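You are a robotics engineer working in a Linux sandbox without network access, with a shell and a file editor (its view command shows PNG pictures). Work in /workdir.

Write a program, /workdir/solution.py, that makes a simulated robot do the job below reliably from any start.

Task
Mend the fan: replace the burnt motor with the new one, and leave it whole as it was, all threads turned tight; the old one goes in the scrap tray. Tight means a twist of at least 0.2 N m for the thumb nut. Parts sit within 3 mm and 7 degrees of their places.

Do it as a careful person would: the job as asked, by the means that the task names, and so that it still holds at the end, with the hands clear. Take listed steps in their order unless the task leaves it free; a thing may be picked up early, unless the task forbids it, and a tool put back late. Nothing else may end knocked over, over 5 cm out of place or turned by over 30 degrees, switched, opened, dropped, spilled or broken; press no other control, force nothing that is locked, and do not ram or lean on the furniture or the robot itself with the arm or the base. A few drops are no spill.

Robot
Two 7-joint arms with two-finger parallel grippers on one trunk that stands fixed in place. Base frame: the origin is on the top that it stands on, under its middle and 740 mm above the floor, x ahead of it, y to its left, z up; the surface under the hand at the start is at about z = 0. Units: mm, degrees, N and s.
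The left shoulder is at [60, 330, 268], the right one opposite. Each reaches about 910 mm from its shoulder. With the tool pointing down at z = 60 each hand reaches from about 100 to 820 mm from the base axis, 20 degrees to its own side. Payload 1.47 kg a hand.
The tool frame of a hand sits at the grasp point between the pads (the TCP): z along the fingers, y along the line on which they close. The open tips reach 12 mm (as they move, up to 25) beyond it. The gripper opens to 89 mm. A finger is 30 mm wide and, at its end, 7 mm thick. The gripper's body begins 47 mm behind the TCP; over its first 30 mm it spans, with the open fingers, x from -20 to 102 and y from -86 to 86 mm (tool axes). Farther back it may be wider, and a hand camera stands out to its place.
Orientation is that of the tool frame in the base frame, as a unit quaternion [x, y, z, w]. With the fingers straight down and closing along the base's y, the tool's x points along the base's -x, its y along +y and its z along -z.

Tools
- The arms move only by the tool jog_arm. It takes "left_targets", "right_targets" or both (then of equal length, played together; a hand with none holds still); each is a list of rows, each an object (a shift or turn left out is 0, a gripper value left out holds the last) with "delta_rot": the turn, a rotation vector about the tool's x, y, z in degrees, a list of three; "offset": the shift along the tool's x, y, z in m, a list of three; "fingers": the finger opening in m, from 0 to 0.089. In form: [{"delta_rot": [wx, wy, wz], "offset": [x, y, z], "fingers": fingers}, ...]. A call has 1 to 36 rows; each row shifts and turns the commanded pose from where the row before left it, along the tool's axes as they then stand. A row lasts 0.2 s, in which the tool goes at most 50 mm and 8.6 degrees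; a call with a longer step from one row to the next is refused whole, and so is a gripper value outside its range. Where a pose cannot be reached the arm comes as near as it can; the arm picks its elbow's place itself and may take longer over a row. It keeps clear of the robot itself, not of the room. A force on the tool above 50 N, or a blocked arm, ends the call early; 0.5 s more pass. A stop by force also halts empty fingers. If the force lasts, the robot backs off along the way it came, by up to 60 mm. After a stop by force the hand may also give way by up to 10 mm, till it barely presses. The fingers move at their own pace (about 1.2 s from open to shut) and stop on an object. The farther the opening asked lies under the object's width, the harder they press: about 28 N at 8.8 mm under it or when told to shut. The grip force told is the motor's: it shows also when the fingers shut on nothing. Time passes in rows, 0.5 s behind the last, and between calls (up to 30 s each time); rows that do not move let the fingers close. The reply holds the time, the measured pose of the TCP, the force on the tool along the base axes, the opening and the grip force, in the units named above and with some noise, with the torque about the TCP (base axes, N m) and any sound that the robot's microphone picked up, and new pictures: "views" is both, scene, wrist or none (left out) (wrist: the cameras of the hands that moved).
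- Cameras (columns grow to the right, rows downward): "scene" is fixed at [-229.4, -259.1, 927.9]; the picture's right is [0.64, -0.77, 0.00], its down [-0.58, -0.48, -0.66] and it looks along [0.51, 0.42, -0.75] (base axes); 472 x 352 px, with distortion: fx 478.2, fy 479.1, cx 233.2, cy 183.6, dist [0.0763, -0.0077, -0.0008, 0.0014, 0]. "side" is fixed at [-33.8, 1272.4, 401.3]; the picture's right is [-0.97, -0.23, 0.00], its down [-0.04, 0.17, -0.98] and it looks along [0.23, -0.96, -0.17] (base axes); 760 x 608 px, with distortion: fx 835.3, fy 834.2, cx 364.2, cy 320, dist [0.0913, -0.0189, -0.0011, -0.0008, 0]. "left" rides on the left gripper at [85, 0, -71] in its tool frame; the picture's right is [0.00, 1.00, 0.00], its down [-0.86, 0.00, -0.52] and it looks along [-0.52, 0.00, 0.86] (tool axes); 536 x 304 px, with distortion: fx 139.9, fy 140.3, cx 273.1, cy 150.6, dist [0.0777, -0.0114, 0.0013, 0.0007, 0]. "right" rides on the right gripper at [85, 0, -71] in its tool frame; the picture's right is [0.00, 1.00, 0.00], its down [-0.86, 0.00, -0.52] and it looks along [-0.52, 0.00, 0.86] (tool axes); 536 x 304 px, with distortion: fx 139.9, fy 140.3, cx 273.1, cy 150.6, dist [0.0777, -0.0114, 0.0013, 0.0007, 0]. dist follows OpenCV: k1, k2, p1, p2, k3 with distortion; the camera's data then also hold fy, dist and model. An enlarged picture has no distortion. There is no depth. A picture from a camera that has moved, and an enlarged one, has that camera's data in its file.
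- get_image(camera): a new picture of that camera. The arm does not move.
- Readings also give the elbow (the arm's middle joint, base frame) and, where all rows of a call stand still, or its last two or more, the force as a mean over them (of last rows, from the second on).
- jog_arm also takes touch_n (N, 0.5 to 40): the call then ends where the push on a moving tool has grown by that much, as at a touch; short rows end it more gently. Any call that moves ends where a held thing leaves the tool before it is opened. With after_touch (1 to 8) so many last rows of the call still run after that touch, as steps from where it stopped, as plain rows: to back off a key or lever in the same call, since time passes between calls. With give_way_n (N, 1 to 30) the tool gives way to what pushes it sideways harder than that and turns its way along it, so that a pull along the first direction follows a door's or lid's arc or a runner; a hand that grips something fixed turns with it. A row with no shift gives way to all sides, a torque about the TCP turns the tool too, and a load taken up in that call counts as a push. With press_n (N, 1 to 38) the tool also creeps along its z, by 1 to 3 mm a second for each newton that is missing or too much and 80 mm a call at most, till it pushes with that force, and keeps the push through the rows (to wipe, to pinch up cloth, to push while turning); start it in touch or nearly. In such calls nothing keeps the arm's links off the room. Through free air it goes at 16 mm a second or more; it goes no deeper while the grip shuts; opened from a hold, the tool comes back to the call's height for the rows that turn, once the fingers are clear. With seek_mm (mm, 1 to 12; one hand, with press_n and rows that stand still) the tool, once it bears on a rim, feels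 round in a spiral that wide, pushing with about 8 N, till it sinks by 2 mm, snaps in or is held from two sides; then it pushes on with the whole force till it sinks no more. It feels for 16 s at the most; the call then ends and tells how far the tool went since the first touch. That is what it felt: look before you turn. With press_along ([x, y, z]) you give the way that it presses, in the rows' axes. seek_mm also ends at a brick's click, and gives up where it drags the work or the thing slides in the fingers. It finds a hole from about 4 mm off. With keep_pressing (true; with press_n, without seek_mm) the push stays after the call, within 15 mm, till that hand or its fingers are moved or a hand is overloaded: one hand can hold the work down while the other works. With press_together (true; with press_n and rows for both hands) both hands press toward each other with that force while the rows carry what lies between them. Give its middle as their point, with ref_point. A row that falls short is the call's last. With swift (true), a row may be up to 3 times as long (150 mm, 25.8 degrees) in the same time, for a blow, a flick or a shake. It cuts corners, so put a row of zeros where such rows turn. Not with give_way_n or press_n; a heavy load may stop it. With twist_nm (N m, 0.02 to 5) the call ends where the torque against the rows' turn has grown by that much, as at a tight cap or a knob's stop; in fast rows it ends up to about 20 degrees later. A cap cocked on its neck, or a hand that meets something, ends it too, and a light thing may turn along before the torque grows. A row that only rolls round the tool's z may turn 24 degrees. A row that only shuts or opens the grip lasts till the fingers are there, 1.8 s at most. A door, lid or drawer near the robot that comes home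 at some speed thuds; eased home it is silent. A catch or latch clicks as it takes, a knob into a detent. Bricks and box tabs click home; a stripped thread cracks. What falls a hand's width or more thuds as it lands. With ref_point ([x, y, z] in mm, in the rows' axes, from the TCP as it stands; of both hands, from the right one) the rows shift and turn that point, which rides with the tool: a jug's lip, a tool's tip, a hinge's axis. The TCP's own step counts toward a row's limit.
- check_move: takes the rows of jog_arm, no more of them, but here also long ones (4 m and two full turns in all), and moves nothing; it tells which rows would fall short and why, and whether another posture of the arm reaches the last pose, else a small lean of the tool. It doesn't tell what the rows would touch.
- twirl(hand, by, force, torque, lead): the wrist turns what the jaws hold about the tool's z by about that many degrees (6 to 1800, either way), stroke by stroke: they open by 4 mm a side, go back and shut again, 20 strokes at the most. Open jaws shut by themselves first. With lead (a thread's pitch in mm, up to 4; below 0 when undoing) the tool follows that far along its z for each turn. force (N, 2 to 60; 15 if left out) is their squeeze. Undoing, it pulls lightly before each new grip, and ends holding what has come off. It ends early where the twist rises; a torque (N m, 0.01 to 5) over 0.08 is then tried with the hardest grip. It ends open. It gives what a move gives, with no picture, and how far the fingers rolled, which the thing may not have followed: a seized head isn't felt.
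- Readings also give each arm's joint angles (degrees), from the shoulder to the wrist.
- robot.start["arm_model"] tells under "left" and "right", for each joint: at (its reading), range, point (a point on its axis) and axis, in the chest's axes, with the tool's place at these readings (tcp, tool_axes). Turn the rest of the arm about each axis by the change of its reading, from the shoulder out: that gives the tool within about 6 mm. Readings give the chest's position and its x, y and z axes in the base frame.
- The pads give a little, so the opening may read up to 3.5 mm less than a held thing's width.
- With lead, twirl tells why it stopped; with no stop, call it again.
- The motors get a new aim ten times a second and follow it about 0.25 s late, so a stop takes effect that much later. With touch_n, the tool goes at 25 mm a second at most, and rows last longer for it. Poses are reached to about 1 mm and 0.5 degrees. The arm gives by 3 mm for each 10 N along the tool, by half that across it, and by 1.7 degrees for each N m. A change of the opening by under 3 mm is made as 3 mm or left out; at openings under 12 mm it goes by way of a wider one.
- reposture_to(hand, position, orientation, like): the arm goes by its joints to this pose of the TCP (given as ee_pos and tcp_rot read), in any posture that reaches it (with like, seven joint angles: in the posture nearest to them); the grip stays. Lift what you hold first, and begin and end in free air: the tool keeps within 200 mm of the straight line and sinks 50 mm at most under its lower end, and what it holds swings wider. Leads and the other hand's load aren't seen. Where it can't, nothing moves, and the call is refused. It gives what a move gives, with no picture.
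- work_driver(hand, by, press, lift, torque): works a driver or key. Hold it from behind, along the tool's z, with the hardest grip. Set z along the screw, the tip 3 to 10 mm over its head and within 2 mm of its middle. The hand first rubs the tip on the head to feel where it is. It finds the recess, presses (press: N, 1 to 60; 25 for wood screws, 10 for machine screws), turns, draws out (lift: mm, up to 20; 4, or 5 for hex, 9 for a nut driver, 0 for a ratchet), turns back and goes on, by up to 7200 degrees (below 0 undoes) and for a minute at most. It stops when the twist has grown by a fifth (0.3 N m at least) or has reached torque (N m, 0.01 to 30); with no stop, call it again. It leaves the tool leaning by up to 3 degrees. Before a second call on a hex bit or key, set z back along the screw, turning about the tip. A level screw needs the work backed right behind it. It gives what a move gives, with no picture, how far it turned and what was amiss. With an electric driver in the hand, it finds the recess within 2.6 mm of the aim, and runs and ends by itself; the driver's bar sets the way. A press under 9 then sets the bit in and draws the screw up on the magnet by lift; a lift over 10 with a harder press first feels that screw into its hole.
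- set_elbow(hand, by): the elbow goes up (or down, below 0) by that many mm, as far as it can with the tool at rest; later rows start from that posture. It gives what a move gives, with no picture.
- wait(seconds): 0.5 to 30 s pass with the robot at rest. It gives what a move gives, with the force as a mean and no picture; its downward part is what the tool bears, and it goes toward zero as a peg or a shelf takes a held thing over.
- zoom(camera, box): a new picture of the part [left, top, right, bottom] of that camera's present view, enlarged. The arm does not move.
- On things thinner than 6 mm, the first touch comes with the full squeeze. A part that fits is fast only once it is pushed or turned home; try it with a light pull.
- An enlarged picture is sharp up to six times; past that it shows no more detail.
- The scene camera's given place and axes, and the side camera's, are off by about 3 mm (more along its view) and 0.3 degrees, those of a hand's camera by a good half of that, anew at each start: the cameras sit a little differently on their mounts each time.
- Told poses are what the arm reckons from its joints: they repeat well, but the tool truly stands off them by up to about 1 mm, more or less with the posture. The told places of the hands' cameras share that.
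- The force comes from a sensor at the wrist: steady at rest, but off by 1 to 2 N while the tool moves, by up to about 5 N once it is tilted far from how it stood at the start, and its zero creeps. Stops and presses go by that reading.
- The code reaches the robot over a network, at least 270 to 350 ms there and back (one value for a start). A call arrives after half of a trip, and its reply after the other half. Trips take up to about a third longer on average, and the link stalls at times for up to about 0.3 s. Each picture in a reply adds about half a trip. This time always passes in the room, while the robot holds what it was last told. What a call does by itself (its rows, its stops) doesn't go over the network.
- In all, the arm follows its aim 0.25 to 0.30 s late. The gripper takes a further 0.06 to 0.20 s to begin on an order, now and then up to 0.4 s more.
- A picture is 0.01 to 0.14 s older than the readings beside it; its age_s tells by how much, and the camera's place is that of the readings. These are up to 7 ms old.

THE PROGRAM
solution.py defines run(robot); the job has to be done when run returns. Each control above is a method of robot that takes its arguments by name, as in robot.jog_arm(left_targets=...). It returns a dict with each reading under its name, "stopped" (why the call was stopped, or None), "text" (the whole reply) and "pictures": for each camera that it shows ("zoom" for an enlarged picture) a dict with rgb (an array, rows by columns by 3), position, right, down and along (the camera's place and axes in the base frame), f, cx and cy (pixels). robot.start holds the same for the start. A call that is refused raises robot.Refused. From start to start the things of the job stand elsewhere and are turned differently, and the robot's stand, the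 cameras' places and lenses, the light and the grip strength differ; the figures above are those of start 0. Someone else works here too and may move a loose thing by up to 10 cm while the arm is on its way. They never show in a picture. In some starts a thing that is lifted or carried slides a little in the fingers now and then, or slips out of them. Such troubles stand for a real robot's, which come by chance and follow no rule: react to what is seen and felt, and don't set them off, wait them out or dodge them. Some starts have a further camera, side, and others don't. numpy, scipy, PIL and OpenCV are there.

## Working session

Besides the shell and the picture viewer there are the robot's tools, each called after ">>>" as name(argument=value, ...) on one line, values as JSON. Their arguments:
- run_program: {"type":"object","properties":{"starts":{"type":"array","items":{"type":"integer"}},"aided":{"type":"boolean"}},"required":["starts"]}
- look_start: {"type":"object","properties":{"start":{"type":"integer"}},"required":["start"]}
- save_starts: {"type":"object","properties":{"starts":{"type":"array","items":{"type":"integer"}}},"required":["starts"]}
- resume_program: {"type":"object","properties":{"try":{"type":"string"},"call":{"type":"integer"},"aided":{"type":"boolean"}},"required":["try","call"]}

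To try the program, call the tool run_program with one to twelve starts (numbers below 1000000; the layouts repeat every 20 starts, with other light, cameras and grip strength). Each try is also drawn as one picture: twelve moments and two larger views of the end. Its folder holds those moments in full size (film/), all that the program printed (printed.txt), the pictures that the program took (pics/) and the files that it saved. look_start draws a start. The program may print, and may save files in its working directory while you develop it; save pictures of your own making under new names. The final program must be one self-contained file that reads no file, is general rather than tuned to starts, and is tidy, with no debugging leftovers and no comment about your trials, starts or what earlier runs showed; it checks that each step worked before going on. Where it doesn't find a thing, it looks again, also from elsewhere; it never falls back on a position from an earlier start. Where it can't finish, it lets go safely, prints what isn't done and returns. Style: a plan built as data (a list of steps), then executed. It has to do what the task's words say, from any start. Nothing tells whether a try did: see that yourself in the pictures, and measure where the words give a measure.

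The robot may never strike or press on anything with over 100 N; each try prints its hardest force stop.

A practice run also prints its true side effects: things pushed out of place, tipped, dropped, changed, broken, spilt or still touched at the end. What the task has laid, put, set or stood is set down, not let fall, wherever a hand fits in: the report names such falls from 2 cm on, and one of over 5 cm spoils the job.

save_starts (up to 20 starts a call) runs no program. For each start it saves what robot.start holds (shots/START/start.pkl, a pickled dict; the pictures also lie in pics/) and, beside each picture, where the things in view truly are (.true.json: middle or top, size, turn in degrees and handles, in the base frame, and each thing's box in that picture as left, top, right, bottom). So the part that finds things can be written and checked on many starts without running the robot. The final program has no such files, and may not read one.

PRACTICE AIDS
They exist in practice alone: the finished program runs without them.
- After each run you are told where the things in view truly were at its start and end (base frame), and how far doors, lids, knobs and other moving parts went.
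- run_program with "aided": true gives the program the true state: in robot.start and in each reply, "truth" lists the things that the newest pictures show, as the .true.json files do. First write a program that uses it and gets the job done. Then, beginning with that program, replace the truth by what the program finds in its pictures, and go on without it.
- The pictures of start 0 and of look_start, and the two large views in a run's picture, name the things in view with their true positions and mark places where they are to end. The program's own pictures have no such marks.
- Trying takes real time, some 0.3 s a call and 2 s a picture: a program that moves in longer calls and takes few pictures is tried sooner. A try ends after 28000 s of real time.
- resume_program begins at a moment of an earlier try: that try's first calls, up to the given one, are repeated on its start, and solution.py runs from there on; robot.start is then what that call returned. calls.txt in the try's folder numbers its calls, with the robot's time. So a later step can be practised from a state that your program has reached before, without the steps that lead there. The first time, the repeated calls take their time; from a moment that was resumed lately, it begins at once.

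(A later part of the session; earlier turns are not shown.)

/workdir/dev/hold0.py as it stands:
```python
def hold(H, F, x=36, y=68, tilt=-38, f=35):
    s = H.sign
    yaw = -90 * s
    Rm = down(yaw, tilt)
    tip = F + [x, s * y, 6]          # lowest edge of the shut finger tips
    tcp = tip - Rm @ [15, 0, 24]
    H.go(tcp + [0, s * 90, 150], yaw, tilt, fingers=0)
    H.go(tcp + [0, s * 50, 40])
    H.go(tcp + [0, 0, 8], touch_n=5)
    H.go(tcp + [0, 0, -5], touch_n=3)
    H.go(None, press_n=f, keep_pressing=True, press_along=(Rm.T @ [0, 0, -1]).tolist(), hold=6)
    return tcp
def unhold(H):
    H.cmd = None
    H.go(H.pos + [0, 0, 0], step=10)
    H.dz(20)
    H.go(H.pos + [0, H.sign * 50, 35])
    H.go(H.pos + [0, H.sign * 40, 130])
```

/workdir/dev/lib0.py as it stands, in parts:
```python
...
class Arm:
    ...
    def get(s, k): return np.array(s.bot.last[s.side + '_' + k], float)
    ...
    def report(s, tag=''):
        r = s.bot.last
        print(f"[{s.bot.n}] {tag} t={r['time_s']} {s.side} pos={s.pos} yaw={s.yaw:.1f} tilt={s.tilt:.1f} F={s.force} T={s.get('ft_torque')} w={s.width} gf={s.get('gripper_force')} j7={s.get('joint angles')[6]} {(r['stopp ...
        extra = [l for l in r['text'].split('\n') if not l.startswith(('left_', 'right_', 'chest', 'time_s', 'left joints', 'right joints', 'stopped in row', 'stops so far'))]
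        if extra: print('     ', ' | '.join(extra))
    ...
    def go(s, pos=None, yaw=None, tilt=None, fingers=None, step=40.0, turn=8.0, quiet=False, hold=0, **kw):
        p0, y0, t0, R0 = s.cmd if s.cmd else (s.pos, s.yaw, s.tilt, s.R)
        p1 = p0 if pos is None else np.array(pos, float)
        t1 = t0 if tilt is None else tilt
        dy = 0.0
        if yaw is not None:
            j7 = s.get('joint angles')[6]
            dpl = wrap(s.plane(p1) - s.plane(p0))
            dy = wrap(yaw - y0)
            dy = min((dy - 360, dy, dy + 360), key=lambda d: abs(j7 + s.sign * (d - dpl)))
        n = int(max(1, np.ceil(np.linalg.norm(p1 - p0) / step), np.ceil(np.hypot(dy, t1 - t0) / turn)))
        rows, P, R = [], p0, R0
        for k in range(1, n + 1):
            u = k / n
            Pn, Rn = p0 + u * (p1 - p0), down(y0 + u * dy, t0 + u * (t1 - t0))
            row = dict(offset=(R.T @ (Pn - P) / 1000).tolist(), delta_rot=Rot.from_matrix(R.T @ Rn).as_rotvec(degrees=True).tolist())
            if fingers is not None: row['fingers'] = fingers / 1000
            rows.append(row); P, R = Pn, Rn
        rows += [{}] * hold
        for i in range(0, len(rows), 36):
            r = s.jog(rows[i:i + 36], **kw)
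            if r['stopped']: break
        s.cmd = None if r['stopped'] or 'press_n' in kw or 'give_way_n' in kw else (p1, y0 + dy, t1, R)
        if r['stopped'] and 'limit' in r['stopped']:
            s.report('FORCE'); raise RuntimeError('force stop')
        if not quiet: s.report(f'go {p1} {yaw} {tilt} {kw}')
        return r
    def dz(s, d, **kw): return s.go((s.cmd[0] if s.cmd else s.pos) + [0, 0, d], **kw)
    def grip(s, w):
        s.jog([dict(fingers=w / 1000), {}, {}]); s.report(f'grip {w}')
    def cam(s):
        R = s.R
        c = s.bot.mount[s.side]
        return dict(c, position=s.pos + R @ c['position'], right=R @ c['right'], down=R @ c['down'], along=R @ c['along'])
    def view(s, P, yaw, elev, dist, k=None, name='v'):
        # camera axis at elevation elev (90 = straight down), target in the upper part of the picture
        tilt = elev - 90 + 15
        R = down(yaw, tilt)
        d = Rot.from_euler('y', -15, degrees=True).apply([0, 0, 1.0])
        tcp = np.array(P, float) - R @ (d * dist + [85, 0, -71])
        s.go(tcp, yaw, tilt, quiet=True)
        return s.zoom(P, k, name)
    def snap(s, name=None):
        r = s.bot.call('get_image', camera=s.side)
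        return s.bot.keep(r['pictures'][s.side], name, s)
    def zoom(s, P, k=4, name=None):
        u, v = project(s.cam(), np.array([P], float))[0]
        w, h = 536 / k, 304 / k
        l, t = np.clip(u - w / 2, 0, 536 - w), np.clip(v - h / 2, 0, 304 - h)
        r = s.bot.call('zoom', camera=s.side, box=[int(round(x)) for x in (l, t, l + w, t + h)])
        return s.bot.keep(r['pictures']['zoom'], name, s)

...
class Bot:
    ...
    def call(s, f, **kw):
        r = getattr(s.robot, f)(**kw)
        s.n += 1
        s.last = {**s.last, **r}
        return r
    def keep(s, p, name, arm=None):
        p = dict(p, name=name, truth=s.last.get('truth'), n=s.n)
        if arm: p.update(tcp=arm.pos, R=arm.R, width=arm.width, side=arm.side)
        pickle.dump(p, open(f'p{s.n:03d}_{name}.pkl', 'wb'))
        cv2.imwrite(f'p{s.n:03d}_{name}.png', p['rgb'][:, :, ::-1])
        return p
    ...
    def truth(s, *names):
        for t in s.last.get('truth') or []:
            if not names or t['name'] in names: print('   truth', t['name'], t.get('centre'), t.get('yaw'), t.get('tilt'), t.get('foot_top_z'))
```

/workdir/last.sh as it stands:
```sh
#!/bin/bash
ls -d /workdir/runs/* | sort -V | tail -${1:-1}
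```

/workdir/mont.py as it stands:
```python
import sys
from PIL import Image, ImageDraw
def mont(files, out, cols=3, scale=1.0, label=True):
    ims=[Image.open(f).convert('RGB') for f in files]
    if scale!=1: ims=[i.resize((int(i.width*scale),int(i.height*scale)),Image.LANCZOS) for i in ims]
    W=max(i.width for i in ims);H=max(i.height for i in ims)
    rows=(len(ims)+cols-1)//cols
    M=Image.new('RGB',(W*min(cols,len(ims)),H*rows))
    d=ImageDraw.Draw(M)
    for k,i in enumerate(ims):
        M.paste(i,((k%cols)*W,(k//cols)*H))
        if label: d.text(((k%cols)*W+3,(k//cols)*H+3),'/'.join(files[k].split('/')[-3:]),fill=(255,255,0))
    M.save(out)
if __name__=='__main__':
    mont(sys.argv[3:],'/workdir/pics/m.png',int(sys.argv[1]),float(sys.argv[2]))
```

>>> resume_program(try="008_start16", call=15, aided=true)

```text
start 16: the program ran to its end; ended at 87 s after 24 calls; force stops 0; side effects: none; picture: runs/009_start16/film.png
truly, at the start (base frame, mm): new motor middle [295.0, 269.0, 41.0], turned -140.0 degrees; grommet middle [180.0, 110.0, 45.0], turned -90.0 degrees; motor bridge middle [180.0, 110.0, 46.0], turned -90.0 degrees; fan wheel middle [181.0, 109.0, 86.0], turned -90.0 degrees; thumb nut middle [180.0, 164.0, 60.0], turned -90.0 degrees; thumb nut middle [180.0, 56.0, 60.0], turned -90.0 degrees; fan guard middle [180.0, 110.0, 112.0], turned -90.0 degrees; burnt motor middle [194.0, 110.0, 47.0], turned -90.0 degrees; scrap top [240.0, -250.0, 4.0], turned -90.0 degrees; leaflet middle [518.0, 142.0, 133.0], turned -87.0 degrees; fan frame middle [180.0, 110.0, 53.0], turned -90.0 degrees
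truly, at the end (base frame, mm): new motor middle [295.0, 269.0, 41.0], turned -140.0 degrees; grommet middle [180.0, 112.0, 45.0], turned -89.0 degrees; motor bridge middle [180.0, 112.0, 46.0], turned -89.0 degrees; fan wheel middle [181.0, 111.0, 86.0], turned -89.0 degrees; thumb nut middle [180.0, 166.0, 60.0], turned -89.0 degrees; thumb nut middle [181.0, 58.0, 60.0], turned -89.0 degrees; fan guard middle [352.0, 480.0, 14.0], turned -89.0 degrees; burnt motor middle [194.0, 112.0, 47.0], turned -89.0 degrees; scrap top [240.0, -250.0, 4.0], turned -90.0 degrees; fan frame middle [180.0, 112.0, 53.0], turned -89.0 degrees; leaflet middle [518.0, 142.0, 133.0], turned -87.0 degrees; scrap tray middle [240.0, -250.0, 18.0], turned -90.0 degrees
t=38.2 right pos=[216.7  41.7  34.3] yaw=90.4 tilt=-38.6 F=[-5.7 -6.4 34.5] T=[-0.1   0.13  0.01] w=0.0 gf=21.8 j7=22.4 
[3] go [216.7  41.7  54.3] None None {} t=39.3 right pos=[216.3  38.6  41.7] yaw=90.0 tilt=-37.9 F=[0.1 0.4 0.3] T=[-0.07  0.01  0.02] w=0.0 gf=22.9 j7=28.3 
[4] go [216.3 -11.4  76.7] None None {} t=40.6 right pos=[215.3 -13.6  65.3] yaw=90.1 tilt=-37.9 F=[0.1 0.3 0. ] T=[-0.03  0.01  0.02] w=0.0 gf=22.7 j7=46.6 
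[5] go [215.3 -53.6 195.3] None None {} t=42.5 right pos=[214.7 -55.3 184. ] yaw=89.9 tilt=-38.0 F=[0.  0.1 0.2] T=[-0.02  0.    0.  ] w=0.0 gf=22.8 j7=95.5 
[6] go [ 280. -150.  250.] 180 0 {} t=45.9 right pos=[ 279.3 -151.3  239.7] yaw=179.9 tilt=-0.3 F=[-0.1  0.1  0. ] T=[-0.02 -0.01  0.  ] w=88.8 gf=0.1 j7=33.9 
[7] go [350. 480. 230.] 180 0 {} t=49.8 left pos=[350.5 479.6 229.5] yaw=-179.8 tilt=-0.1 F=[0.  0.1 0. ] T=[-0.01 -0.01  0.01] w=31.9 gf=28.0 j7=-13.5 
[8] go [350. 480.  50.] None None {} t=52.4 left pos=[350.6 480.3  50.4] yaw=-179.9 tilt=-0.1 F=[-0.1  0.1 -0.1] T=[-0.01 -0.02  0.  ] w=31.9 gf=28.0 j7=-21.0 
[9] go [350. 480.  30.] None None {'touch_n': 3} t=54.1 left pos=[350.7 480.7  38.6] yaw=-179.9 tilt=-0.1 F=[-0.2  0.2  0.1] T=[ 0.01 -0.04  0.03] w=31.9 gf=28.3 j7=-23.4 stopped in row 1 (left hand): the force on the tool changed by as much as was asked; the commanded pose now li
[10] grip 45 t=56.0 left pos=[350.9 480.7  38.5] yaw=-179.9 tilt=-0.1 F=[0.  0.  0.3] T=[ 0.01 -0.01  0.01] w=44.4 gf=0.0 j7=-23.4 
[11] go [350.9 480.7 188.5] None None {} t=57.6 left pos=[350.2 481.  189.2] yaw=-179.9 tilt=0.1 F=[0.2 0.  0.1] T=[0.01 0.02 0.  ] w=44.4 gf=0.1 j7=-14.4 
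[16] go [350. 480. 300.] 180 0 {} t=64.5 left pos=[348.2 479.9 300.2] yaw=179.9 tilt=0.2 F=[-0.2  0.3 -0.2] T=[-0.03 -0.04  0.01] w=44.4 gf=0.1 j7=-14.4 
   truth new motor [295.0, 269.0, 41.0] -140.0 0 [0.0, 82.0]
   truth grommet [180.0, 112.0, 45.0] -89.0 0 [38.0, 53.0]
   truth motor bridge [180.0, 112.0, 46.0] -89.0 0 [40.0, 52.0]
   truth fan wheel [181.0, 111.0, 86.0] -89.0 0 [70.0, 101.0]
   truth thumb nut [180.0, 166.0, 60.0] -89.0 0 [52.0, 69.0]
   truth thumb nut [181.0, 58.0, 60.0] -89.0 0 [52.0, 69.0]
   truth fan guard [352.0, 480.0, 14.0] -89.0 0 [0.0, 27.0]
   truth burnt motor [194.0, 112.0, 47.0] -89.0 0 [6.0, 88.0]
   truth scrap None -90.0 None None
   truth fan frame [180.0, 112.0, 53.0] -89.0 0 [0.0, 106.0]
   truth leaflet [518.0, 142.0, 133.0] -87.0 0 [0.0, 265.0]
   truth scrap tray [240.0, -250.0, 18.0] -90.0 0 [0.0, 35.0]
```

```bash
cd /workdir; d=$(./last.sh); python3 mont.py 3 1 $d/p0*.png; cat $d/calls.txt | tail -3
```

```text
37 85.7 s zoom
38 86.2 s get_image
39 86.7 s zoom
```

View /workdir/pics/m.png

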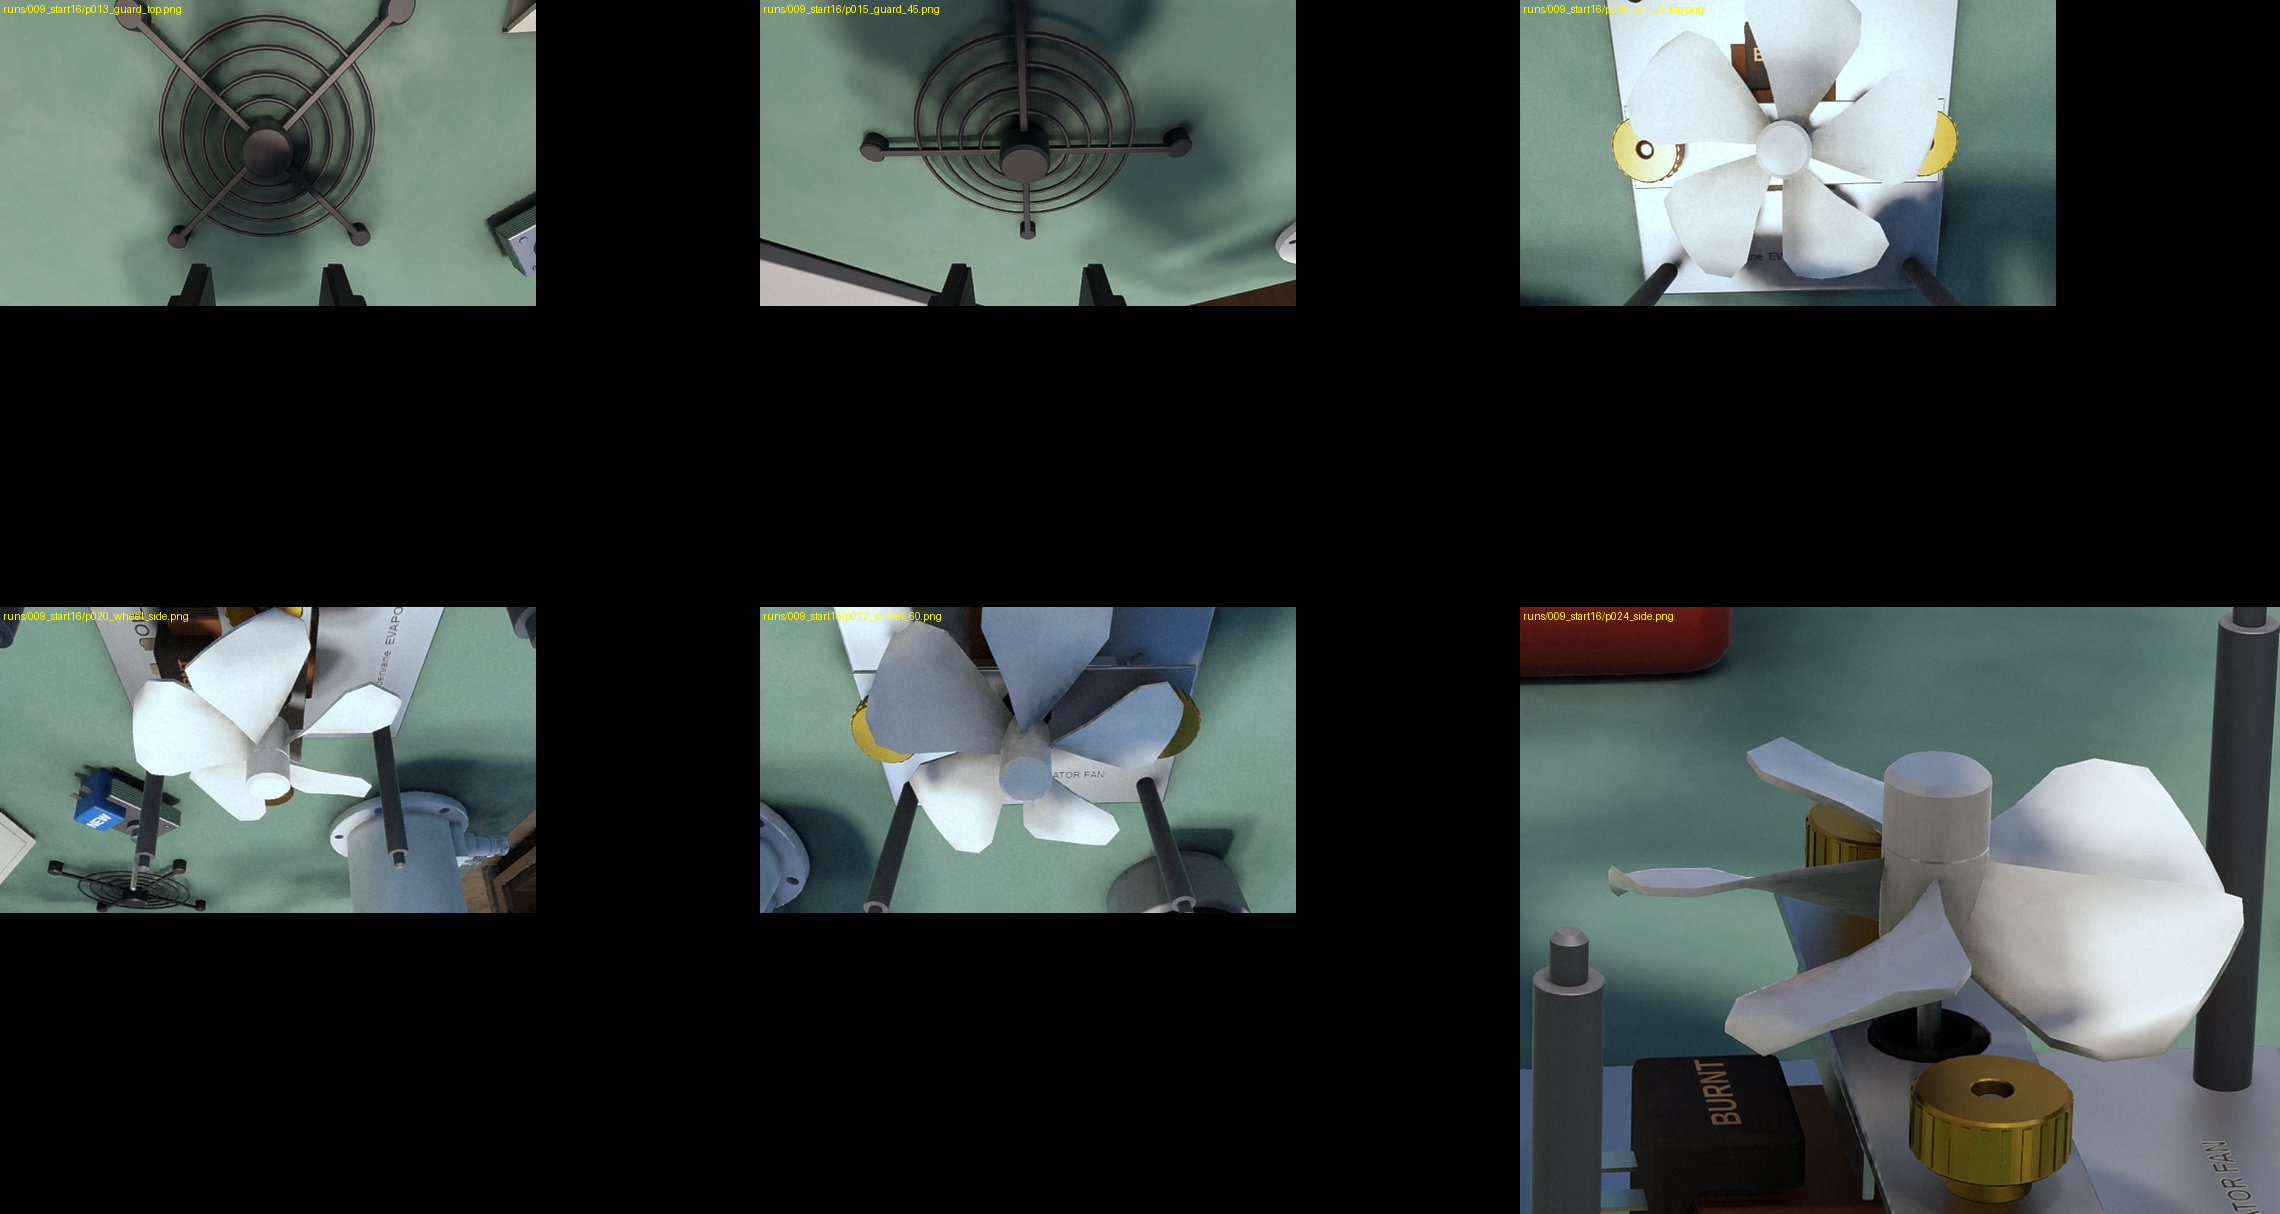

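```bash
cd /workdir; python3 - <<'EOF'
s=open('dev/lib0.py').read()
s=s.replace("""s.cmd if s.cmd else (s.pos, s.yaw, s.tilt, s.R)""","""s.aim()""")
s=s.replace("""    def dz(s, d, **kw): return s.go((s.cmd[0] if s.cmd else s.pos) + [0, 0, d], **kw)""","""    def aim(s):
        R = s.R
        est = s.pos - R @ (np.array([.15, .15, .3]) * (R.T @ s.force))
        if s.cmd is None or np.linalg.norm(s.cmd[0] - est) > 2.5: s.cmd = (est, s.yaw, s.tilt, R)
        return s.cmd
    def dz(s, d, **kw): return s.go(s.aim()[0] + [0, 0, d], **kw)
    def twirl(s, **kw):
        r = s.bot.call('twirl', hand=s.side, **kw); s.cmd = None; s.report(f'twirl {kw}'); return r""")
open('dev/lib0.py','w').write(s)
s=open('dev/hold0.py').read()
s=s[:s.index('def unhold')]+'''def unhold(H):
    H.cmd = None
    H.go(H.pos + [0, 0, 10], step=10)
    H.go(H.pos + [0, H.sign * 50, 35])
    H.go(H.pos + [0, H.sign * 40, 130])
'''
open('dev/hold0.py','w').write(s)
s=open('mont.py').read()
s=s.replace("    W=max(i.width","    w0=min(i.width for i in ims); ims=[i if i.width==w0 else i.resize((w0,int(i.height*w0/i.width)),Image.LANCZOS) for i in ims]\n    W=max(i.width")
open('mont.py','w').write(s)
EOF
cat > dev/e6.py <<'EOF'
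def run(robot):
    b = Bot(robot); L, R = b.L, b.Rt
    F = np.array([180, 112, 0.])
    R.go([300, -100, 320], 90, 0)
    L.go(F+[0,0,220], 180, 0, fingers=32)
    hold(R, F)
    L.go(F+[0,2,125]); L.go(F+[0,2,110], touch_n=2)
    L.go(F+[0,2,115.5])
    L.grip(0)
    for i in range(14):
        r = L.dz(1.5, step=1)
        if 'pop' in r['text']: break
    L.dz(40)
    L.zoom(L.pos+[0,0,-30],3,'wheelheld'); b.truth('fan wheel','fan frame')
    L.dz(60)
    unhold(R)
    R.go([280,-150,250], 180, 0, fingers=89)
    L.go([350,640,230], 180, 0)
    L.go([350,640,55]); L.go([350,640,35], touch_n=3); L.grip(32); L.dz(150)
    L.view([350,640,10], 180, 80, 170, 2.5, 'wheel')
    L.go([350,480,300], 180, 0)
    R.view(F+[0,0,50], 180, 85, 170, 2.2, 'top')
    R.view(F+[0,0,50], 90, 45, 190, 3, 'side')
    R.go([280,-150,250], 180, 0, fingers=89)
    b.truth('fan wheel','fan frame','thumb nut')
EOF
cat dev/lib0.py dev/hold0.py dev/e6.py > solution.py
```

```text
(no output)
```

>>> resume_program(try="009_start16", call=39, aided=true)

```text
start 16: the program ran to its end; ended at 166 s after 45 calls; force stops 0; side effects: none; picture: runs/010_start16/film.png
truly, at the start (base frame, mm): new motor middle [295.0, 269.0, 41.0], turned -140.0 degrees; grommet middle [180.0, 110.0, 45.0], turned -90.0 degrees; motor bridge middle [180.0, 110.0, 46.0], turned -90.0 degrees; fan wheel middle [181.0, 109.0, 86.0], turned -90.0 degrees; thumb nut middle [180.0, 164.0, 60.0], turned -90.0 degrees; thumb nut middle [180.0, 56.0, 60.0], turned -90.0 degrees; fan guard middle [180.0, 110.0, 112.0], turned -90.0 degrees; burnt motor middle [194.0, 110.0, 47.0], turned -90.0 degrees; scrap top [240.0, -250.0, 4.0], turned -90.0 degrees; leaflet middle [518.0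, 142.0, 133.0], turned -87.0 degrees; fan frame middle [180.0, 110.0, 53.0], turned -90.0 degrees
truly, at the end (base frame, mm): new motor middle [295.0, 269.0, 41.0], turned -140.0 degrees; grommet middle [181.0, 114.0, 45.0], turned -89.0 degrees; motor bridge middle [181.0, 114.0, 46.0], turned -89.0 degrees; fan wheel middle [352.0, 638.0, 16.0], turned -89.0 degrees; thumb nut middle [179.0, 168.0, 60.0], turned -89.0 degrees; thumb nut middle [182.0, 60.0, 60.0], turned -89.0 degrees; fan guard middle [352.0, 480.0, 14.0], turned -89.0 degrees; burnt motor middle [194.0, 115.0, 47.0], turned -89.0 degrees; scrap top [240.0, -250.0, 4.0], turned -90.0 degrees; scrap tray middle [240.0, -250.0, 18.0], turned -90.0 degrees; fan frame middle [181.0, 114.0, 53.0], turned -89.0 degrees; leaflet middle [518.0, 142.0, 133.0], turned -87.0 degrees
.0 gf=22.6 j7=143.2 
      the right forearm leant on something, up to 10 N | hardest press of base, trunk or arm so far: 34 N
[32] go [ 280. -150.  250.] 180 0 {} t=136.6 right pos=[226.  -84.6 205. ] yaw=101.6 tilt=-11.7 F=[-0.3  0.  -0.1] T=[ 0.01 -0.03  0.  ] w=73.6 gf=0.2 j7=130.2 stopped in row 4 (right hand): the arm was blocked (forearm on something outside); the commanded pose is now t
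      the right forearm leant on something, up to 53 N | hardest press of base, trunk or arm so far: 49 N
[33] go [350. 640. 230.] 180 0 {} t=141.1 left pos=[350.4 639.1 230.1] yaw=180.0 tilt=-0.2 F=[-0.1  0.4  0.1] T=[-0.04 -0.02 -0.01] w=18.0 gf=28.4 j7=-35.9 
      hardest press of base, trunk or arm so far: 49 N
[34] go [350. 640.  55.] None None {} t=142.9 left pos=[350.4 640.5  54.6] yaw=-179.9 tilt=0.0 F=[0.2 0.  0. ] T=[0.   0.01 0.  ] w=18.0 gf=27.9 j7=-63.2 
      hardest press of base, trunk or arm so far: 49 N
[35] go [350. 640.  35.] None None {'touch_n': 3} t=144.5 left pos=[350.3 639.7  45.1] yaw=-180.0 tilt=0.0 F=[-0.3  0.3  0.9] T=[-0.03 -0.06  0.  ] w=18.0 gf=28.1 j7=-64.8 stopped in row 1 (left hand): the force on the tool changed by as much as was asked; the commanded pose now li
      hardest press of base, trunk or arm so far: 49 N
[36] grip 32 t=146.4 left pos=[350.3 639.7  45.1] yaw=-180.0 tilt=0.0 F=[-0.2  0.5  0.5] T=[-0.05 -0.03  0.  ] w=31.6 gf=0.2 j7=-64.8 
      hardest press of base, trunk or arm so far: 49 N
[37] go [350.33 639.63 194.95] None None {} t=148.8 left pos=[351.3 639.9 195.5] yaw=-180.0 tilt=0.0 F=[0.1 0.6 0.2] T=[-0.07  0.    0.  ] w=31.6 gf=0.0 j7=-36.7 
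      hardest press of base, trunk or arm so far: 49 N
[40] go [350. 480. 300.] 180 0 {} t=154.0 left pos=[349.5 480.8 300.6] yaw=-180.0 tilt=0.1 F=[0.  0.8 0.1] T=[-0.09 -0.01 -0.01] w=31.6 gf=0.1 j7=-12.3 
      hardest press of base, trunk or arm so far: 49 N
[45] go [ 280. -150.  250.] 180 0 {} t=165.9 right pos=[ 272.8 -133.3  243.5] yaw=174.0 tilt=-2.2 F=[-0.1  0.1 -0.1] T=[-0.02 -0.01  0.  ] w=88.8 gf=0.1 j7=57.7 stopped in row 12 (right hand): the arm was blocked (forearm on something outside); the commanded pose is now 
      the right forearm leant on something, up to 47 N | hardest press of base, trunk or arm so far: 49 N
   truth fan wheel [352.0, 638.0, 16.0] -89.0 0 [0.0, 31.0]
   truth thumb nut [179.0, 168.0, 60.0] -89.0 0 [52.0, 69.0]
   truth thumb nut [182.0, 60.0, 60.0] -89.0 0 [52.0, 69.0]
   truth fan frame [181.0, 114.0, 53.0] -89.0 0 [0.0, 106.0]
```

```bash
cd /workdir; d=$(./last.sh); python3 mont.py 2 1.2 $d/p0*.png; cat $d/calls.txt | tail -1;  sed -n 7,24p $d/printed.txt | cut -c1-200
```

```text
84 165.9 s jog_arm
[5] go [216.    41.04  42.15] None None {'touch_n': 5} t=100.0 right pos=[216.4  33.9  49. ] yaw=90.1 tilt=-13.5 F=[-0.1  0.1 -0.3] T=[ 0.   -0.02  0.  ] w=0.0 gf=22.9 j7=134.1 stopped in row 2 (right
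      hardest press of base, trunk or arm so far: 34 N
[6] go [216.    41.04  29.15] None None {'touch_n': 3} t=101.2 right pos=[216.7  33.6  48.4] yaw=90.0 tilt=-13.5 F=[0.  0.2 0.1] T=[-0.03  0.    0.  ] w=0.0 gf=22.7 j7=134.0 stopped in row 1 (right ha
      hardest press of base, trunk or arm so far: 34 N
[7] go [216.7   33.57  48.38] None None {'press_n': 35, 'keep_pressing': True, 'press_along': [0.6156614753256584, 0.0, 0.788010753606722]} t=103.5 right pos=[216.2  24.1  29.4] yaw=90.2 tilt=-15.1 F=
      hardest press of base, trunk or arm so far: 34 N
[8] go [180. 114. 125.] None None {} t=104.9 left pos=[182.  114.3 123.8] yaw=-179.8 tilt=0.0 F=[-0.2  0.1 -0.1] T=[-0.01 -0.04  0.01] w=31.6 gf=0.0 j7=35.7 
      hardest press of base, trunk or arm so far: 34 N
[9] go [180. 114. 110.] None None {'touch_n': 2} t=106.7 left pos=[181.6 114.1 110.7] yaw=-179.8 tilt=0.1 F=[0.  0.1 0.4] T=[ 0.   -0.03  0.  ] w=31.6 gf=0.1 j7=35.7 stopped in row 1 (left hand): the 
      hardest press of base, trunk or arm so far: 34 N
[10] go [180.  114.  115.5] None None {} t=107.8 left pos=[180.  113.3 115.1] yaw=-179.8 tilt=0.1 F=[0.  0.  0.4] T=[ 0.02 -0.01  0.  ] w=31.6 gf=0.1 j7=36.0 
      hardest press of base, trunk or arm so far: 34 N
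[11] grip 0 t=110.0 left pos=[180.  113.2 115.1] yaw=-179.8 tilt=0.1 F=[0.  0.  0.3] T=[ 0.02 -0.02  0.  ] w=18.0 gf=28.2 j7=36.0 
      hardest press of base, trunk or arm so far: 34 N
[12] go [180. 114. 117.] None None {} t=111.2 left pos=[180.  113.4 116.5] yaw=-179.8 tilt=0.1 F=[0.1 0.2 0.2] T=[-0.02  0.    0.  ] w=18.0 gf=27.7 j7=36.0 
      hardest press of base, trunk or arm so far: 34 N
[13] go [180.  114.  118.5] None None {} t=112.5 left pos=[179.9 113.6 118.4] yaw=-179.8 tilt=0.1 F=[0.7 0.2 0.1] T=[-0.05  0.07 -0.01] w=18.0 gf=28.3 j7=36.0 
      hardest press of base, trunk or arm so far: 34 N
```

View /workdir/pics/m.png

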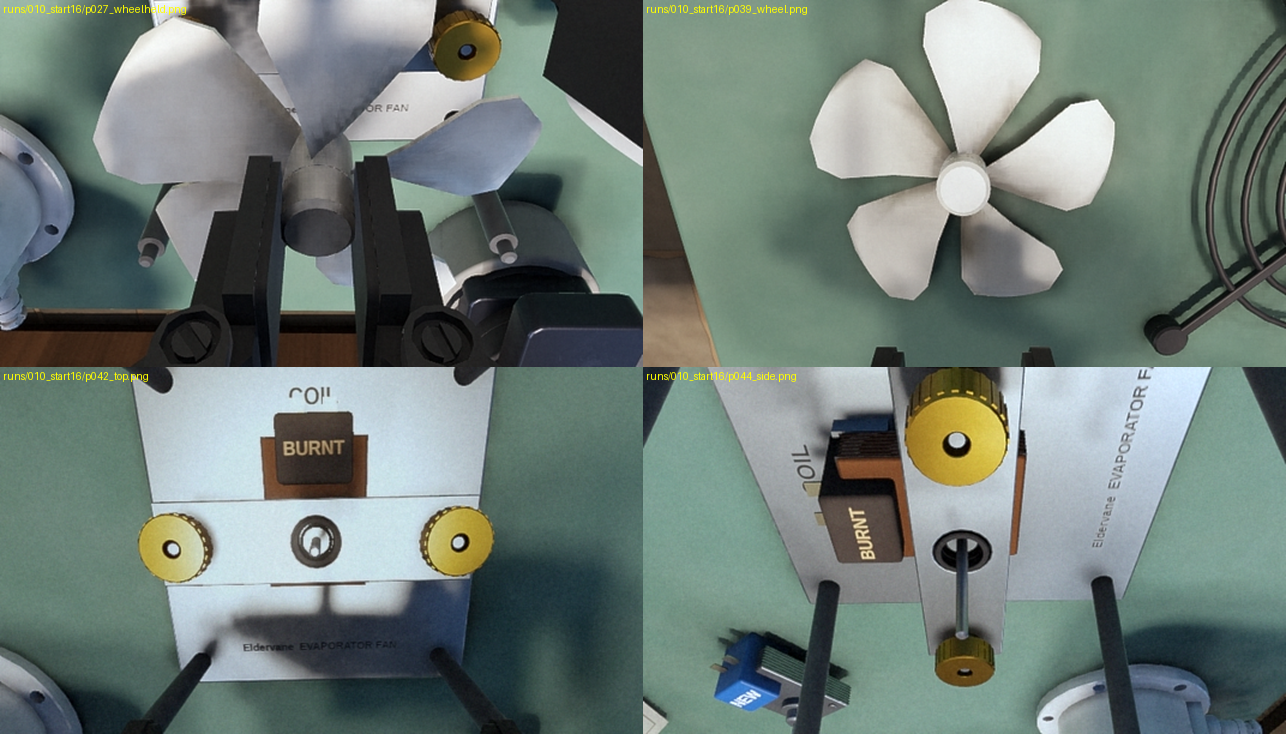

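```bash
cd /workdir; d=$(./last.sh); grep -v "^      hardest" $d/printed.txt | head -32| cut -c1-260 | sed -e 's/None None//'; python3 mont.py 3 0.7 $d/film/0[0-5]*
```

```text
[1] go [ 300. -100.  320.] 90 0 {} t=90.2 right pos=[ 298.3 -101.   319.3] yaw=89.8 tilt=-0.2 F=[-0.1  0.2 -0.1] T=[-0.03 -0.02  0.  ] w=88.8 gf=0.1 j7=141.0 
[2] go [180. 112. 220.] 180 0 {} t=93.2 left pos=[181.2 111.3 218.3] yaw=-179.7 tilt=0.1 F=[0.  0.2 0.4] T=[-0.03 -0.02  0.01] w=31.6 gf=0.1 j7=36.6 
[3] go [216.   -48.96 184.15] 90 -38 {} t=94.7 right pos=[268.  -80.4 267.4] yaw=90.1 tilt=-13.2 F=[-0.3 -0.2 -0.2] T=[ 0.02 -0.03 -0.01] w=17.6 gf=1.5 j7=140.8 stopped in row 4 (right hand): the arm was blocked; the commanded pose is now the measured one
      the right forearm leant on something, up to 101 N | hardest press of base, trunk or arm so far: 34 N
[4] go [216.    -8.96  74.15]  {} t=96.8 right pos=[216.1  -7.7  74.8] yaw=90.0 tilt=-13.3 F=[-0.1  0.1 -0.1] T=[-0.01 -0.01 -0.01] w=0.0 gf=22.6 j7=140.7 
[5] go [216.    41.04  42.15]  {'touch_n': 5} t=100.0 right pos=[216.4  33.9  49. ] yaw=90.1 tilt=-13.5 F=[-0.1  0.1 -0.3] T=[ 0.   -0.02  0.  ] w=0.0 gf=22.9 j7=134.1 stopped in row 2 (right hand): the force on the tool changed by as much as was aske
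[6] go [216.    41.04  29.15]  {'touch_n': 3} t=101.2 right pos=[216.7  33.6  48.4] yaw=90.0 tilt=-13.5 F=[0.  0.2 0.1] T=[-0.03  0.    0.  ] w=0.0 gf=22.7 j7=134.0 stopped in row 1 (right hand): the force on the tool changed by as much as was asked; 
[7] go [216.7   33.57  48.38]  {'press_n': 35, 'keep_pressing': True, 'press_along': [0.6156614753256584, 0.0, 0.788010753606722]} t=103.5 right pos=[216.2  24.1  29.4] yaw=90.2 tilt=-15.1 F=[-8.6 -4.3 41.1] T=[ 0.13  0.24 -0.01] w=0.0 gf=22.3 j7=116.
[8] go [180. 114. 125.]  {} t=104.9 left pos=[182.  114.3 123.8] yaw=-179.8 tilt=0.0 F=[-0.2  0.1 -0.1] T=[-0.01 -0.04  0.01] w=31.6 gf=0.0 j7=35.7 
[9] go [180. 114. 110.]  {'touch_n': 2} t=106.7 left pos=[181.6 114.1 110.7] yaw=-179.8 tilt=0.1 F=[0.  0.1 0.4] T=[ 0.   -0.03  0.  ] w=31.6 gf=0.1 j7=35.7 stopped in row 1 (left hand): the force on the tool changed by as much as was asked; the comma
[10] go [180.  114.  115.5]  {} t=107.8 left pos=[180.  113.3 115.1] yaw=-179.8 tilt=0.1 F=[0.  0.  0.4] T=[ 0.02 -0.01  0.  ] w=31.6 gf=0.1 j7=36.0 
[11] grip 0 t=110.0 left pos=[180.  113.2 115.1] yaw=-179.8 tilt=0.1 F=[0.  0.  0.3] T=[ 0.02 -0.02  0.  ] w=18.0 gf=28.2 j7=36.0 
[12] go [180. 114. 117.]  {} t=111.2 left pos=[180.  113.4 116.5] yaw=-179.8 tilt=0.1 F=[0.1 0.2 0.2] T=[-0.02  0.    0.  ] w=18.0 gf=27.7 j7=36.0 
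[13] go [180.  114.  118.5]  {} t=112.5 left pos=[179.9 113.6 118.4] yaw=-179.8 tilt=0.1 F=[0.7 0.2 0.1] T=[-0.05  0.07 -0.01] w=18.0 gf=28.3 j7=36.0 
[14] go [180. 114. 120.]  {} t=113.8 left pos=[179.8 113.7 119.2] yaw=-179.8 tilt=0.1 F=[ 0.3 -0.1  0. ] T=[0.02 0.03 0.  ] w=18.0 gf=28.0 j7=36.0 
[15] go [180.  114.  121.5]  {} t=115.1 left pos=[179.8 113.6 121.2] yaw=-179.8 tilt=0.1 F=[ 0.  -0.1  0. ] T=[ 0.02 -0.02  0.  ] w=18.0 gf=28.0 j7=36.1 
[16] go [180. 114. 123.]  {} t=116.3 left pos=[179.8 113.7 122.2] yaw=-179.8 tilt=0.1 F=[ 0.   0.2 -0.1] T=[-0.02 -0.02 -0.01] w=18.0 gf=28.1 j7=36.1 
[17] go [180.  114.  124.5]  {} t=117.6 left pos=[179.9 113.6 124. ] yaw=-179.8 tilt=0.1 F=[-0.4 -0.2 -0.2] T=[ 0.05 -0.05 -0.01] w=18.0 gf=28.1 j7=36.1 
[18] go [180. 114. 126.]  {} t=118.9 left pos=[179.8 113.7 125. ] yaw=-179.8 tilt=0.1 F=[ 0.   0.  -0.1] T=[ 0.02 -0.02 -0.01] w=18.0 gf=27.7 j7=36.1 
[19] go [180.  114.  127.5]  {} t=120.2 left pos=[179.7 113.8 126.8] yaw=-179.8 tilt=0.1 F=[-0.1  0.  -0.2] T=[ 0.02 -0.05 -0.01] w=18.0 gf=28.2 j7=36.2 
[20] go [180. 114. 129.]  {} t=121.4 left pos=[179.6 113.7 127.8] yaw=-179.8 tilt=0.1 F=[ 0.3  0.  -0.1] T=[0.02 0.04 0.  ] w=18.0 gf=27.7 j7=36.2 
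[21] go [180.  114.  130.5]  {} t=122.7 left pos=[179.9 113.5 129.9] yaw=-179.8 tilt=0.2 F=[0.3 0.  0.2] T=[0.02 0.04 0.  ] w=18.0 gf=28.0 j7=36.2 
[22] go [180. 114. 132.]  {} t=123.9 left pos=[179.8 113.4 130.8] yaw=-179.8 tilt=0.1 F=[-0.1  0.2  0. ] T=[-0.01 -0.03  0.  ] w=18.0 gf=27.7 j7=36.2 
[23] go [180.  114.  133.5]  {} t=125.2 left pos=[179.3 113.8 132.4] yaw=-179.8 tilt=0.1 F=[0.1 0.2 0. ] T=[-0.01  0.01 -0.01] w=18.0 gf=27.5 j7=36.2 
[24] go [180. 114. 135.]  {} t=126.5 left pos=[179.5 113.6 133.6] yaw=-179.8 tilt=0.1 F=[-0.1  0.3 -0.1] T=[-0.03 -0.02 -0.01] w=18.0 gf=27.3 j7=36.3 
[25] go [180.  114.  136.5]  {} t=127.7 left pos=[179.3 113.5 134.5] yaw=-179.8 tilt=0.1 F=[0.1 0.4 0.2] T=[-0.04  0.01 -0.01] w=18.0 gf=28.0 j7=36.3 
[26] go [180.  114.  176.5]  {} t=129.0 left pos=[180.  114.5 175.4] yaw=-179.8 tilt=0.1 F=[ 0.1  0.  -0.1] T=[ 0.02  0.01 -0.01] w=18.0 gf=27.7 j7=36.5 
   truth fan wheel [182.0, 114.0, 145.0] -89.0 0 [130.0, 161.0]
   truth fan frame [181.0, 114.0, 53.0] -89.0 0 [0.0, 106.0]
[28] go [180.  114.  236.5]  {} t=130.8 left pos=[180.1 114.1 235.1] yaw=-179.8 tilt=0.1 F=[0.  0.2 0. ] T=[-0.02  0.    0.  ] w=18.0 gf=28.4 j7=36.9 
[29] go [216.3  24.1  39.3]  {} t=132.2 right pos=[214.6  14.8  33.5] yaw=89.7 tilt=-13.4 F=[0.1 0.2 0.1] T=[-0.02  0.01  0.  ] w=0.0 gf=22.5 j7=126.2 
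[30] go [214.6 -35.2  68.5]  {} t=133.5 right pos=[215.8 -34.6  69.4] yaw=89.8 tilt=-13.6 F=[-0.1  0.4  0.1] T=[-0.06 -0.01  0.  ] w=0.0 gf=22.5 j7=136.6 
```

View /workdir/pics/m.png

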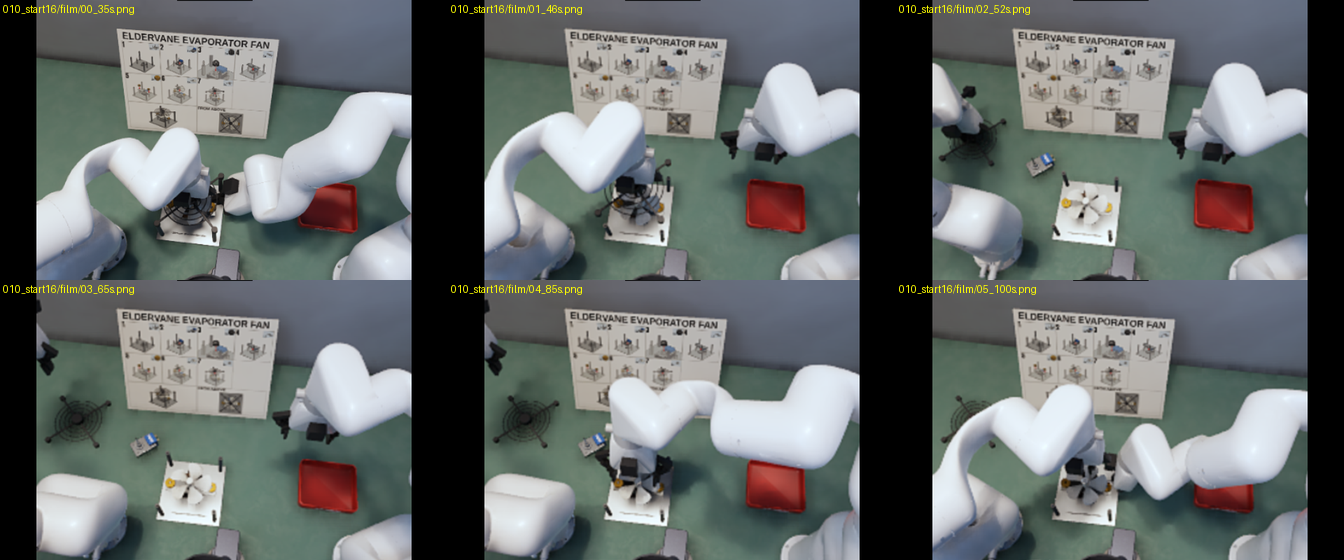

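```bash
cd /workdir; python3 - <<'EOF'
s=open('dev/lib0.py').read()
s=s.replace(""" j7={s.get('joint angles')[6]} """,""" j={s.get('joint angles').round().astype(int)} el={s.get('elbow').round().astype(int)} """)
s=s.replace("'stops so far'))]","'stops so far', 'hardest press'))]")
open('dev/lib0.py','w').write(s)
import pickle
for i in range(20):
    d=pickle.load(open(f'shots/{i}/start.pkl','rb')); print(i,d['pictures']['scene']['position'],d['pictures']['side']['position'], d['left_joint angles'], d['right_joint angles'])
EOF
cat > dev/e7.py <<'EOF'
def run(robot):
    b = Bot(robot); L, R = b.L, b.Rt
    R.report(); L.report()
    b.keep(b.call('get_image', camera='scene')['pictures']['scene'], 'scene')
    b.keep(b.call('get_image', camera='side')['pictures']['side'], 'side')
EOF
cat dev/lib0.py dev/hold0.py dev/e7.py > solution.py
```

```text
0 [-229.4 -259.1  927.9] [ -33.8 1272.4  401.3] [-39.4, -20.5, 19.6, 125.2, 7.0, 74.2, 157.1] [28.2, 6.8, 10.9, 93.8, -1.3, 79.5, -140.7]
1 [ 476.8  287.6 1027.9] [-312.6 -278.1  815. ] [-69.5, -24.1, 36.7, 127.5, 14.8, 72.7, 140.1] [30.1, 9.7, 11.1, 86.3, -1.9, 84.1, -138.7]
2 [228.3 178.5 996.8] [-324.    97.3 1321.2] [37.6, -15.0, -0.8, 111.9, -0.2, 83.1, -143.1] [73.8, -42.0, -41.9, 125.4, -26.6, 88.6, -139.2]
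3 [509.1 385.  680.7] [-41.8  74.8 948.2] [40.2, -17.0, 6.5, 109.0, 1.9, 87.9, -133.7] [61.3, -44.5, -24.0, 126.1, -16.7, 95.5, -137.9]
4 [-100.7   -4.4  784.9] [346.7 888.6 374.6] [-57.2, -24.0, 42.2, 124.2, 16.4, 74.6, 157.8] [27.8, 8.6, 12.7, 91.6, -1.9, 80.1, -139.2]
5 [-104.5   20.3  784.7] [291.4 894.7 476.7] [-35.6, -33.3, 14.1, 130.2, 7.7, 82.4, 155.2] [45.9, 5.1, 3.9, 96.5, -0.3, 78.3, -130.1]
6 [-88.4 323.9 827.5] [181.5 669.3 373.2] [32.6, -10.4, 6.6, 116.4, 1.3, 74.0, -141.3] [-60.0, -25.2, 44.7, 120.0, 17.8, 79.0, 158.4]
7 [ 223.1   15.5 1055.2] [-190.7  402.3  839.9] [80.4, -51.8, -41.9, 123.3, -32.2, 98.5, -134.1] [44.8, -14.3, -6.6, 119.0, -1.7, 75.1, -141.1]
8 [-429.6  258.7  657.8] [429.3 695.2 369.7] [60.8, -30.8, -22.9, 118.2, -11.4, 90.6, -139.2] [80.5, -30.4, -48.1, 123.0, -22.5, 79.3, -138.9]
9 [   5.2  152.7 1031.5] [427.1 751.6 419.7] [34.5, -28.8, -15.9, 122.5, -7.6, 85.4, -158.9] [56.9, -25.6, -19.5, 116.7, -8.3, 87.5, -140.4]
10 [-145.5   68.4 1014. ] [500.4 814.4 370.1] [62.8, -36.5, -49.4, 127.5, -27.3, 79.4, -154.9] [42.8, -13.1, -4.4, 121.4, -1.0, 71.6, -141.2]
11 [ 237.1  -20.1 1047. ] [-383.4  676.3 1014.7] [75.4, -43.6, -42.6, 125.3, -27.7, 89.7, -138.1] [36.9, -8.8, 3.7, 112.9, 0.7, 75.8, -139.6]
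12 [-179.2   50.7 1366.1] [230.9 787.5 516.8] [80.7, -45.0, -44.7, 123.4, -29.9, 91.6, -135.2] [35.3, -10.7, 3.9, 113.5, 0.8, 77.1, -141.1]
13 [-139.7   84.6 1024.2] [ 202.4 1202.   572.9] [61.7, -44.5, -23.8, 124.4, -16.5, 97.3, -137.9] [28.5, 5.1, 8.9, 103.1, -0.8, 71.9, -142.3]
14 [ 223.7 -211.5 1467. ] [136.7 672.3 520.5] [38.9, 0.4, 6.9, 91.5, -0.1, 88.1, -134.1] [-65.3, -27.8, 31.9, 114.8, 14.3, 89.5, 143.4]
15 [  1.5 211.3 952.9] [264.1 694.1 507.1] [55.3, -33.1, -20.5, 127.1, -11.0, 84.4, -141.0] [36.6, -10.1, 2.9, 108.5, 0.5, 81.6, -140.8]
16 [-115.9   -2.  1020.2] [317.  875.8 428.5] [-40.1, -29.7, 22.5, 124.7, 11.1, 83.0, 158.5] [28.2, 6.2, 10.4, 93.2, -1.1, 80.6, -141.2]
17 [-222.4 -468.4  852.8] [182.5 713.5 524.9] [61.1, -24.3, -23.5, 125.8, -9.7, 76.9, -138.3] [64.9, -28.1, -25.5, 118.2, -11.8, 87.5, -137.6]
18 [-215.   318.1  872.2] [241.  694.2 518. ] [61.7, -28.7, -23.8, 122.5, -11.2, 84.2, -138.4] [61.7, -33.2, -24.6, 125.7, -13.2, 85.1, -138.1]
19 [-157.7 -191.9  990.5] [341.8 659.3 405.6] [37.1, -6.9, 4.6, 109.0, 0.5, 77.9, -138.5] [64.1, -54.9, -34.1, 128.1, -28.1, 100.4, -142.5]
```

>>> resume_program(try="010_start16", call=42)

```text
start 16: the program ran to its end; ended at 96 s after 2 calls; force stops 0; side effects: none; picture: runs/011_start16/film.png
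truly, at the start (base frame, mm): new motor middle [295.0, 269.0, 41.0], turned -140.0 degrees; grommet middle [180.0, 110.0, 45.0], turned -90.0 degrees; motor bridge middle [180.0, 110.0, 46.0], turned -90.0 degrees; fan wheel middle [181.0, 109.0, 86.0], turned -90.0 degrees; thumb nut middle [180.0, 164.0, 60.0], turned -90.0 degrees; thumb nut middle [180.0, 56.0, 60.0], turned -90.0 degrees; fan guard middle [180.0, 110.0, 112.0], turned -90.0 degrees; burnt motor middle [194.0, 110.0, 47.0], turned -90.0 degrees; scrap top [240.0, -250.0, 4.0], turned -90.0 degrees; leaflet middle [518.0, 142.0, 133.0], turned -87.0 degrees; fan frame middle [180.0, 110.0, 53.0], turned -90.0 degrees
truly, at the end (base frame, mm): new motor middle [295.0, 269.0, 41.0], turned -140.0 degrees; grommet middle [180.0, 112.0, 45.0], turned -89.0 degrees; motor bridge middle [180.0, 112.0, 46.0], turned -89.0 degrees; fan wheel middle [181.0, 111.0, 86.0], turned -89.0 degrees; thumb nut middle [180.0, 166.0, 60.0], turned -89.0 degrees; thumb nut middle [181.0, 58.0, 60.0], turned -89.0 degrees; fan guard middle [352.0, 480.0, 14.0], turned -89.0 degrees; burnt motor middle [194.0, 112.0, 47.0], turned -89.0 degrees; scrap top [240.0, -250.0, 4.0], turned -90.0 degrees; fan frame middle [180.0, 112.0, 53.0], turned -89.0 degrees; scrap tray middle [240.0, -250.0, 18.0], turned -90.0 degrees; leaflet middle [518.0, 142.0, 133.0], turned -87.0 degrees
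[0]  t=94.7 right pos=[268.  -80.3 267.4] yaw=90.1 tilt=-13.2 F=[-0.3 -0.2 -0.2] T=[ 0.02 -0.03 -0.01] w=17.6 gf=1.9 j=[ 63 -40 -16 147  -2  62 141] el=[   5 -471  525] stopped in row 4 (right hand): the arm was blocked; the commanded pose is now the measured one
      the right forearm leant on something, up to 101 N
[0]  t=94.7 left pos=[181.4 111.1 219.2] yaw=-179.8 tilt=0.1 F=[-0.2  0.4  0.2] T=[-0.05 -0.04  0.  ] w=31.6 gf=0.0 j=[ 23 -54  30 154  25  76  36] el=[-143  388  478] stopped in row 4 (right hand): the arm was blocked; the commanded pose is now the measured one
      the right forearm leant on something, up to 101 N
```

```bash
cd /workdir; d=$(./last.sh); python3 mont.py 2 1.3 $d/p0*.png
```

```text
(no output)
```

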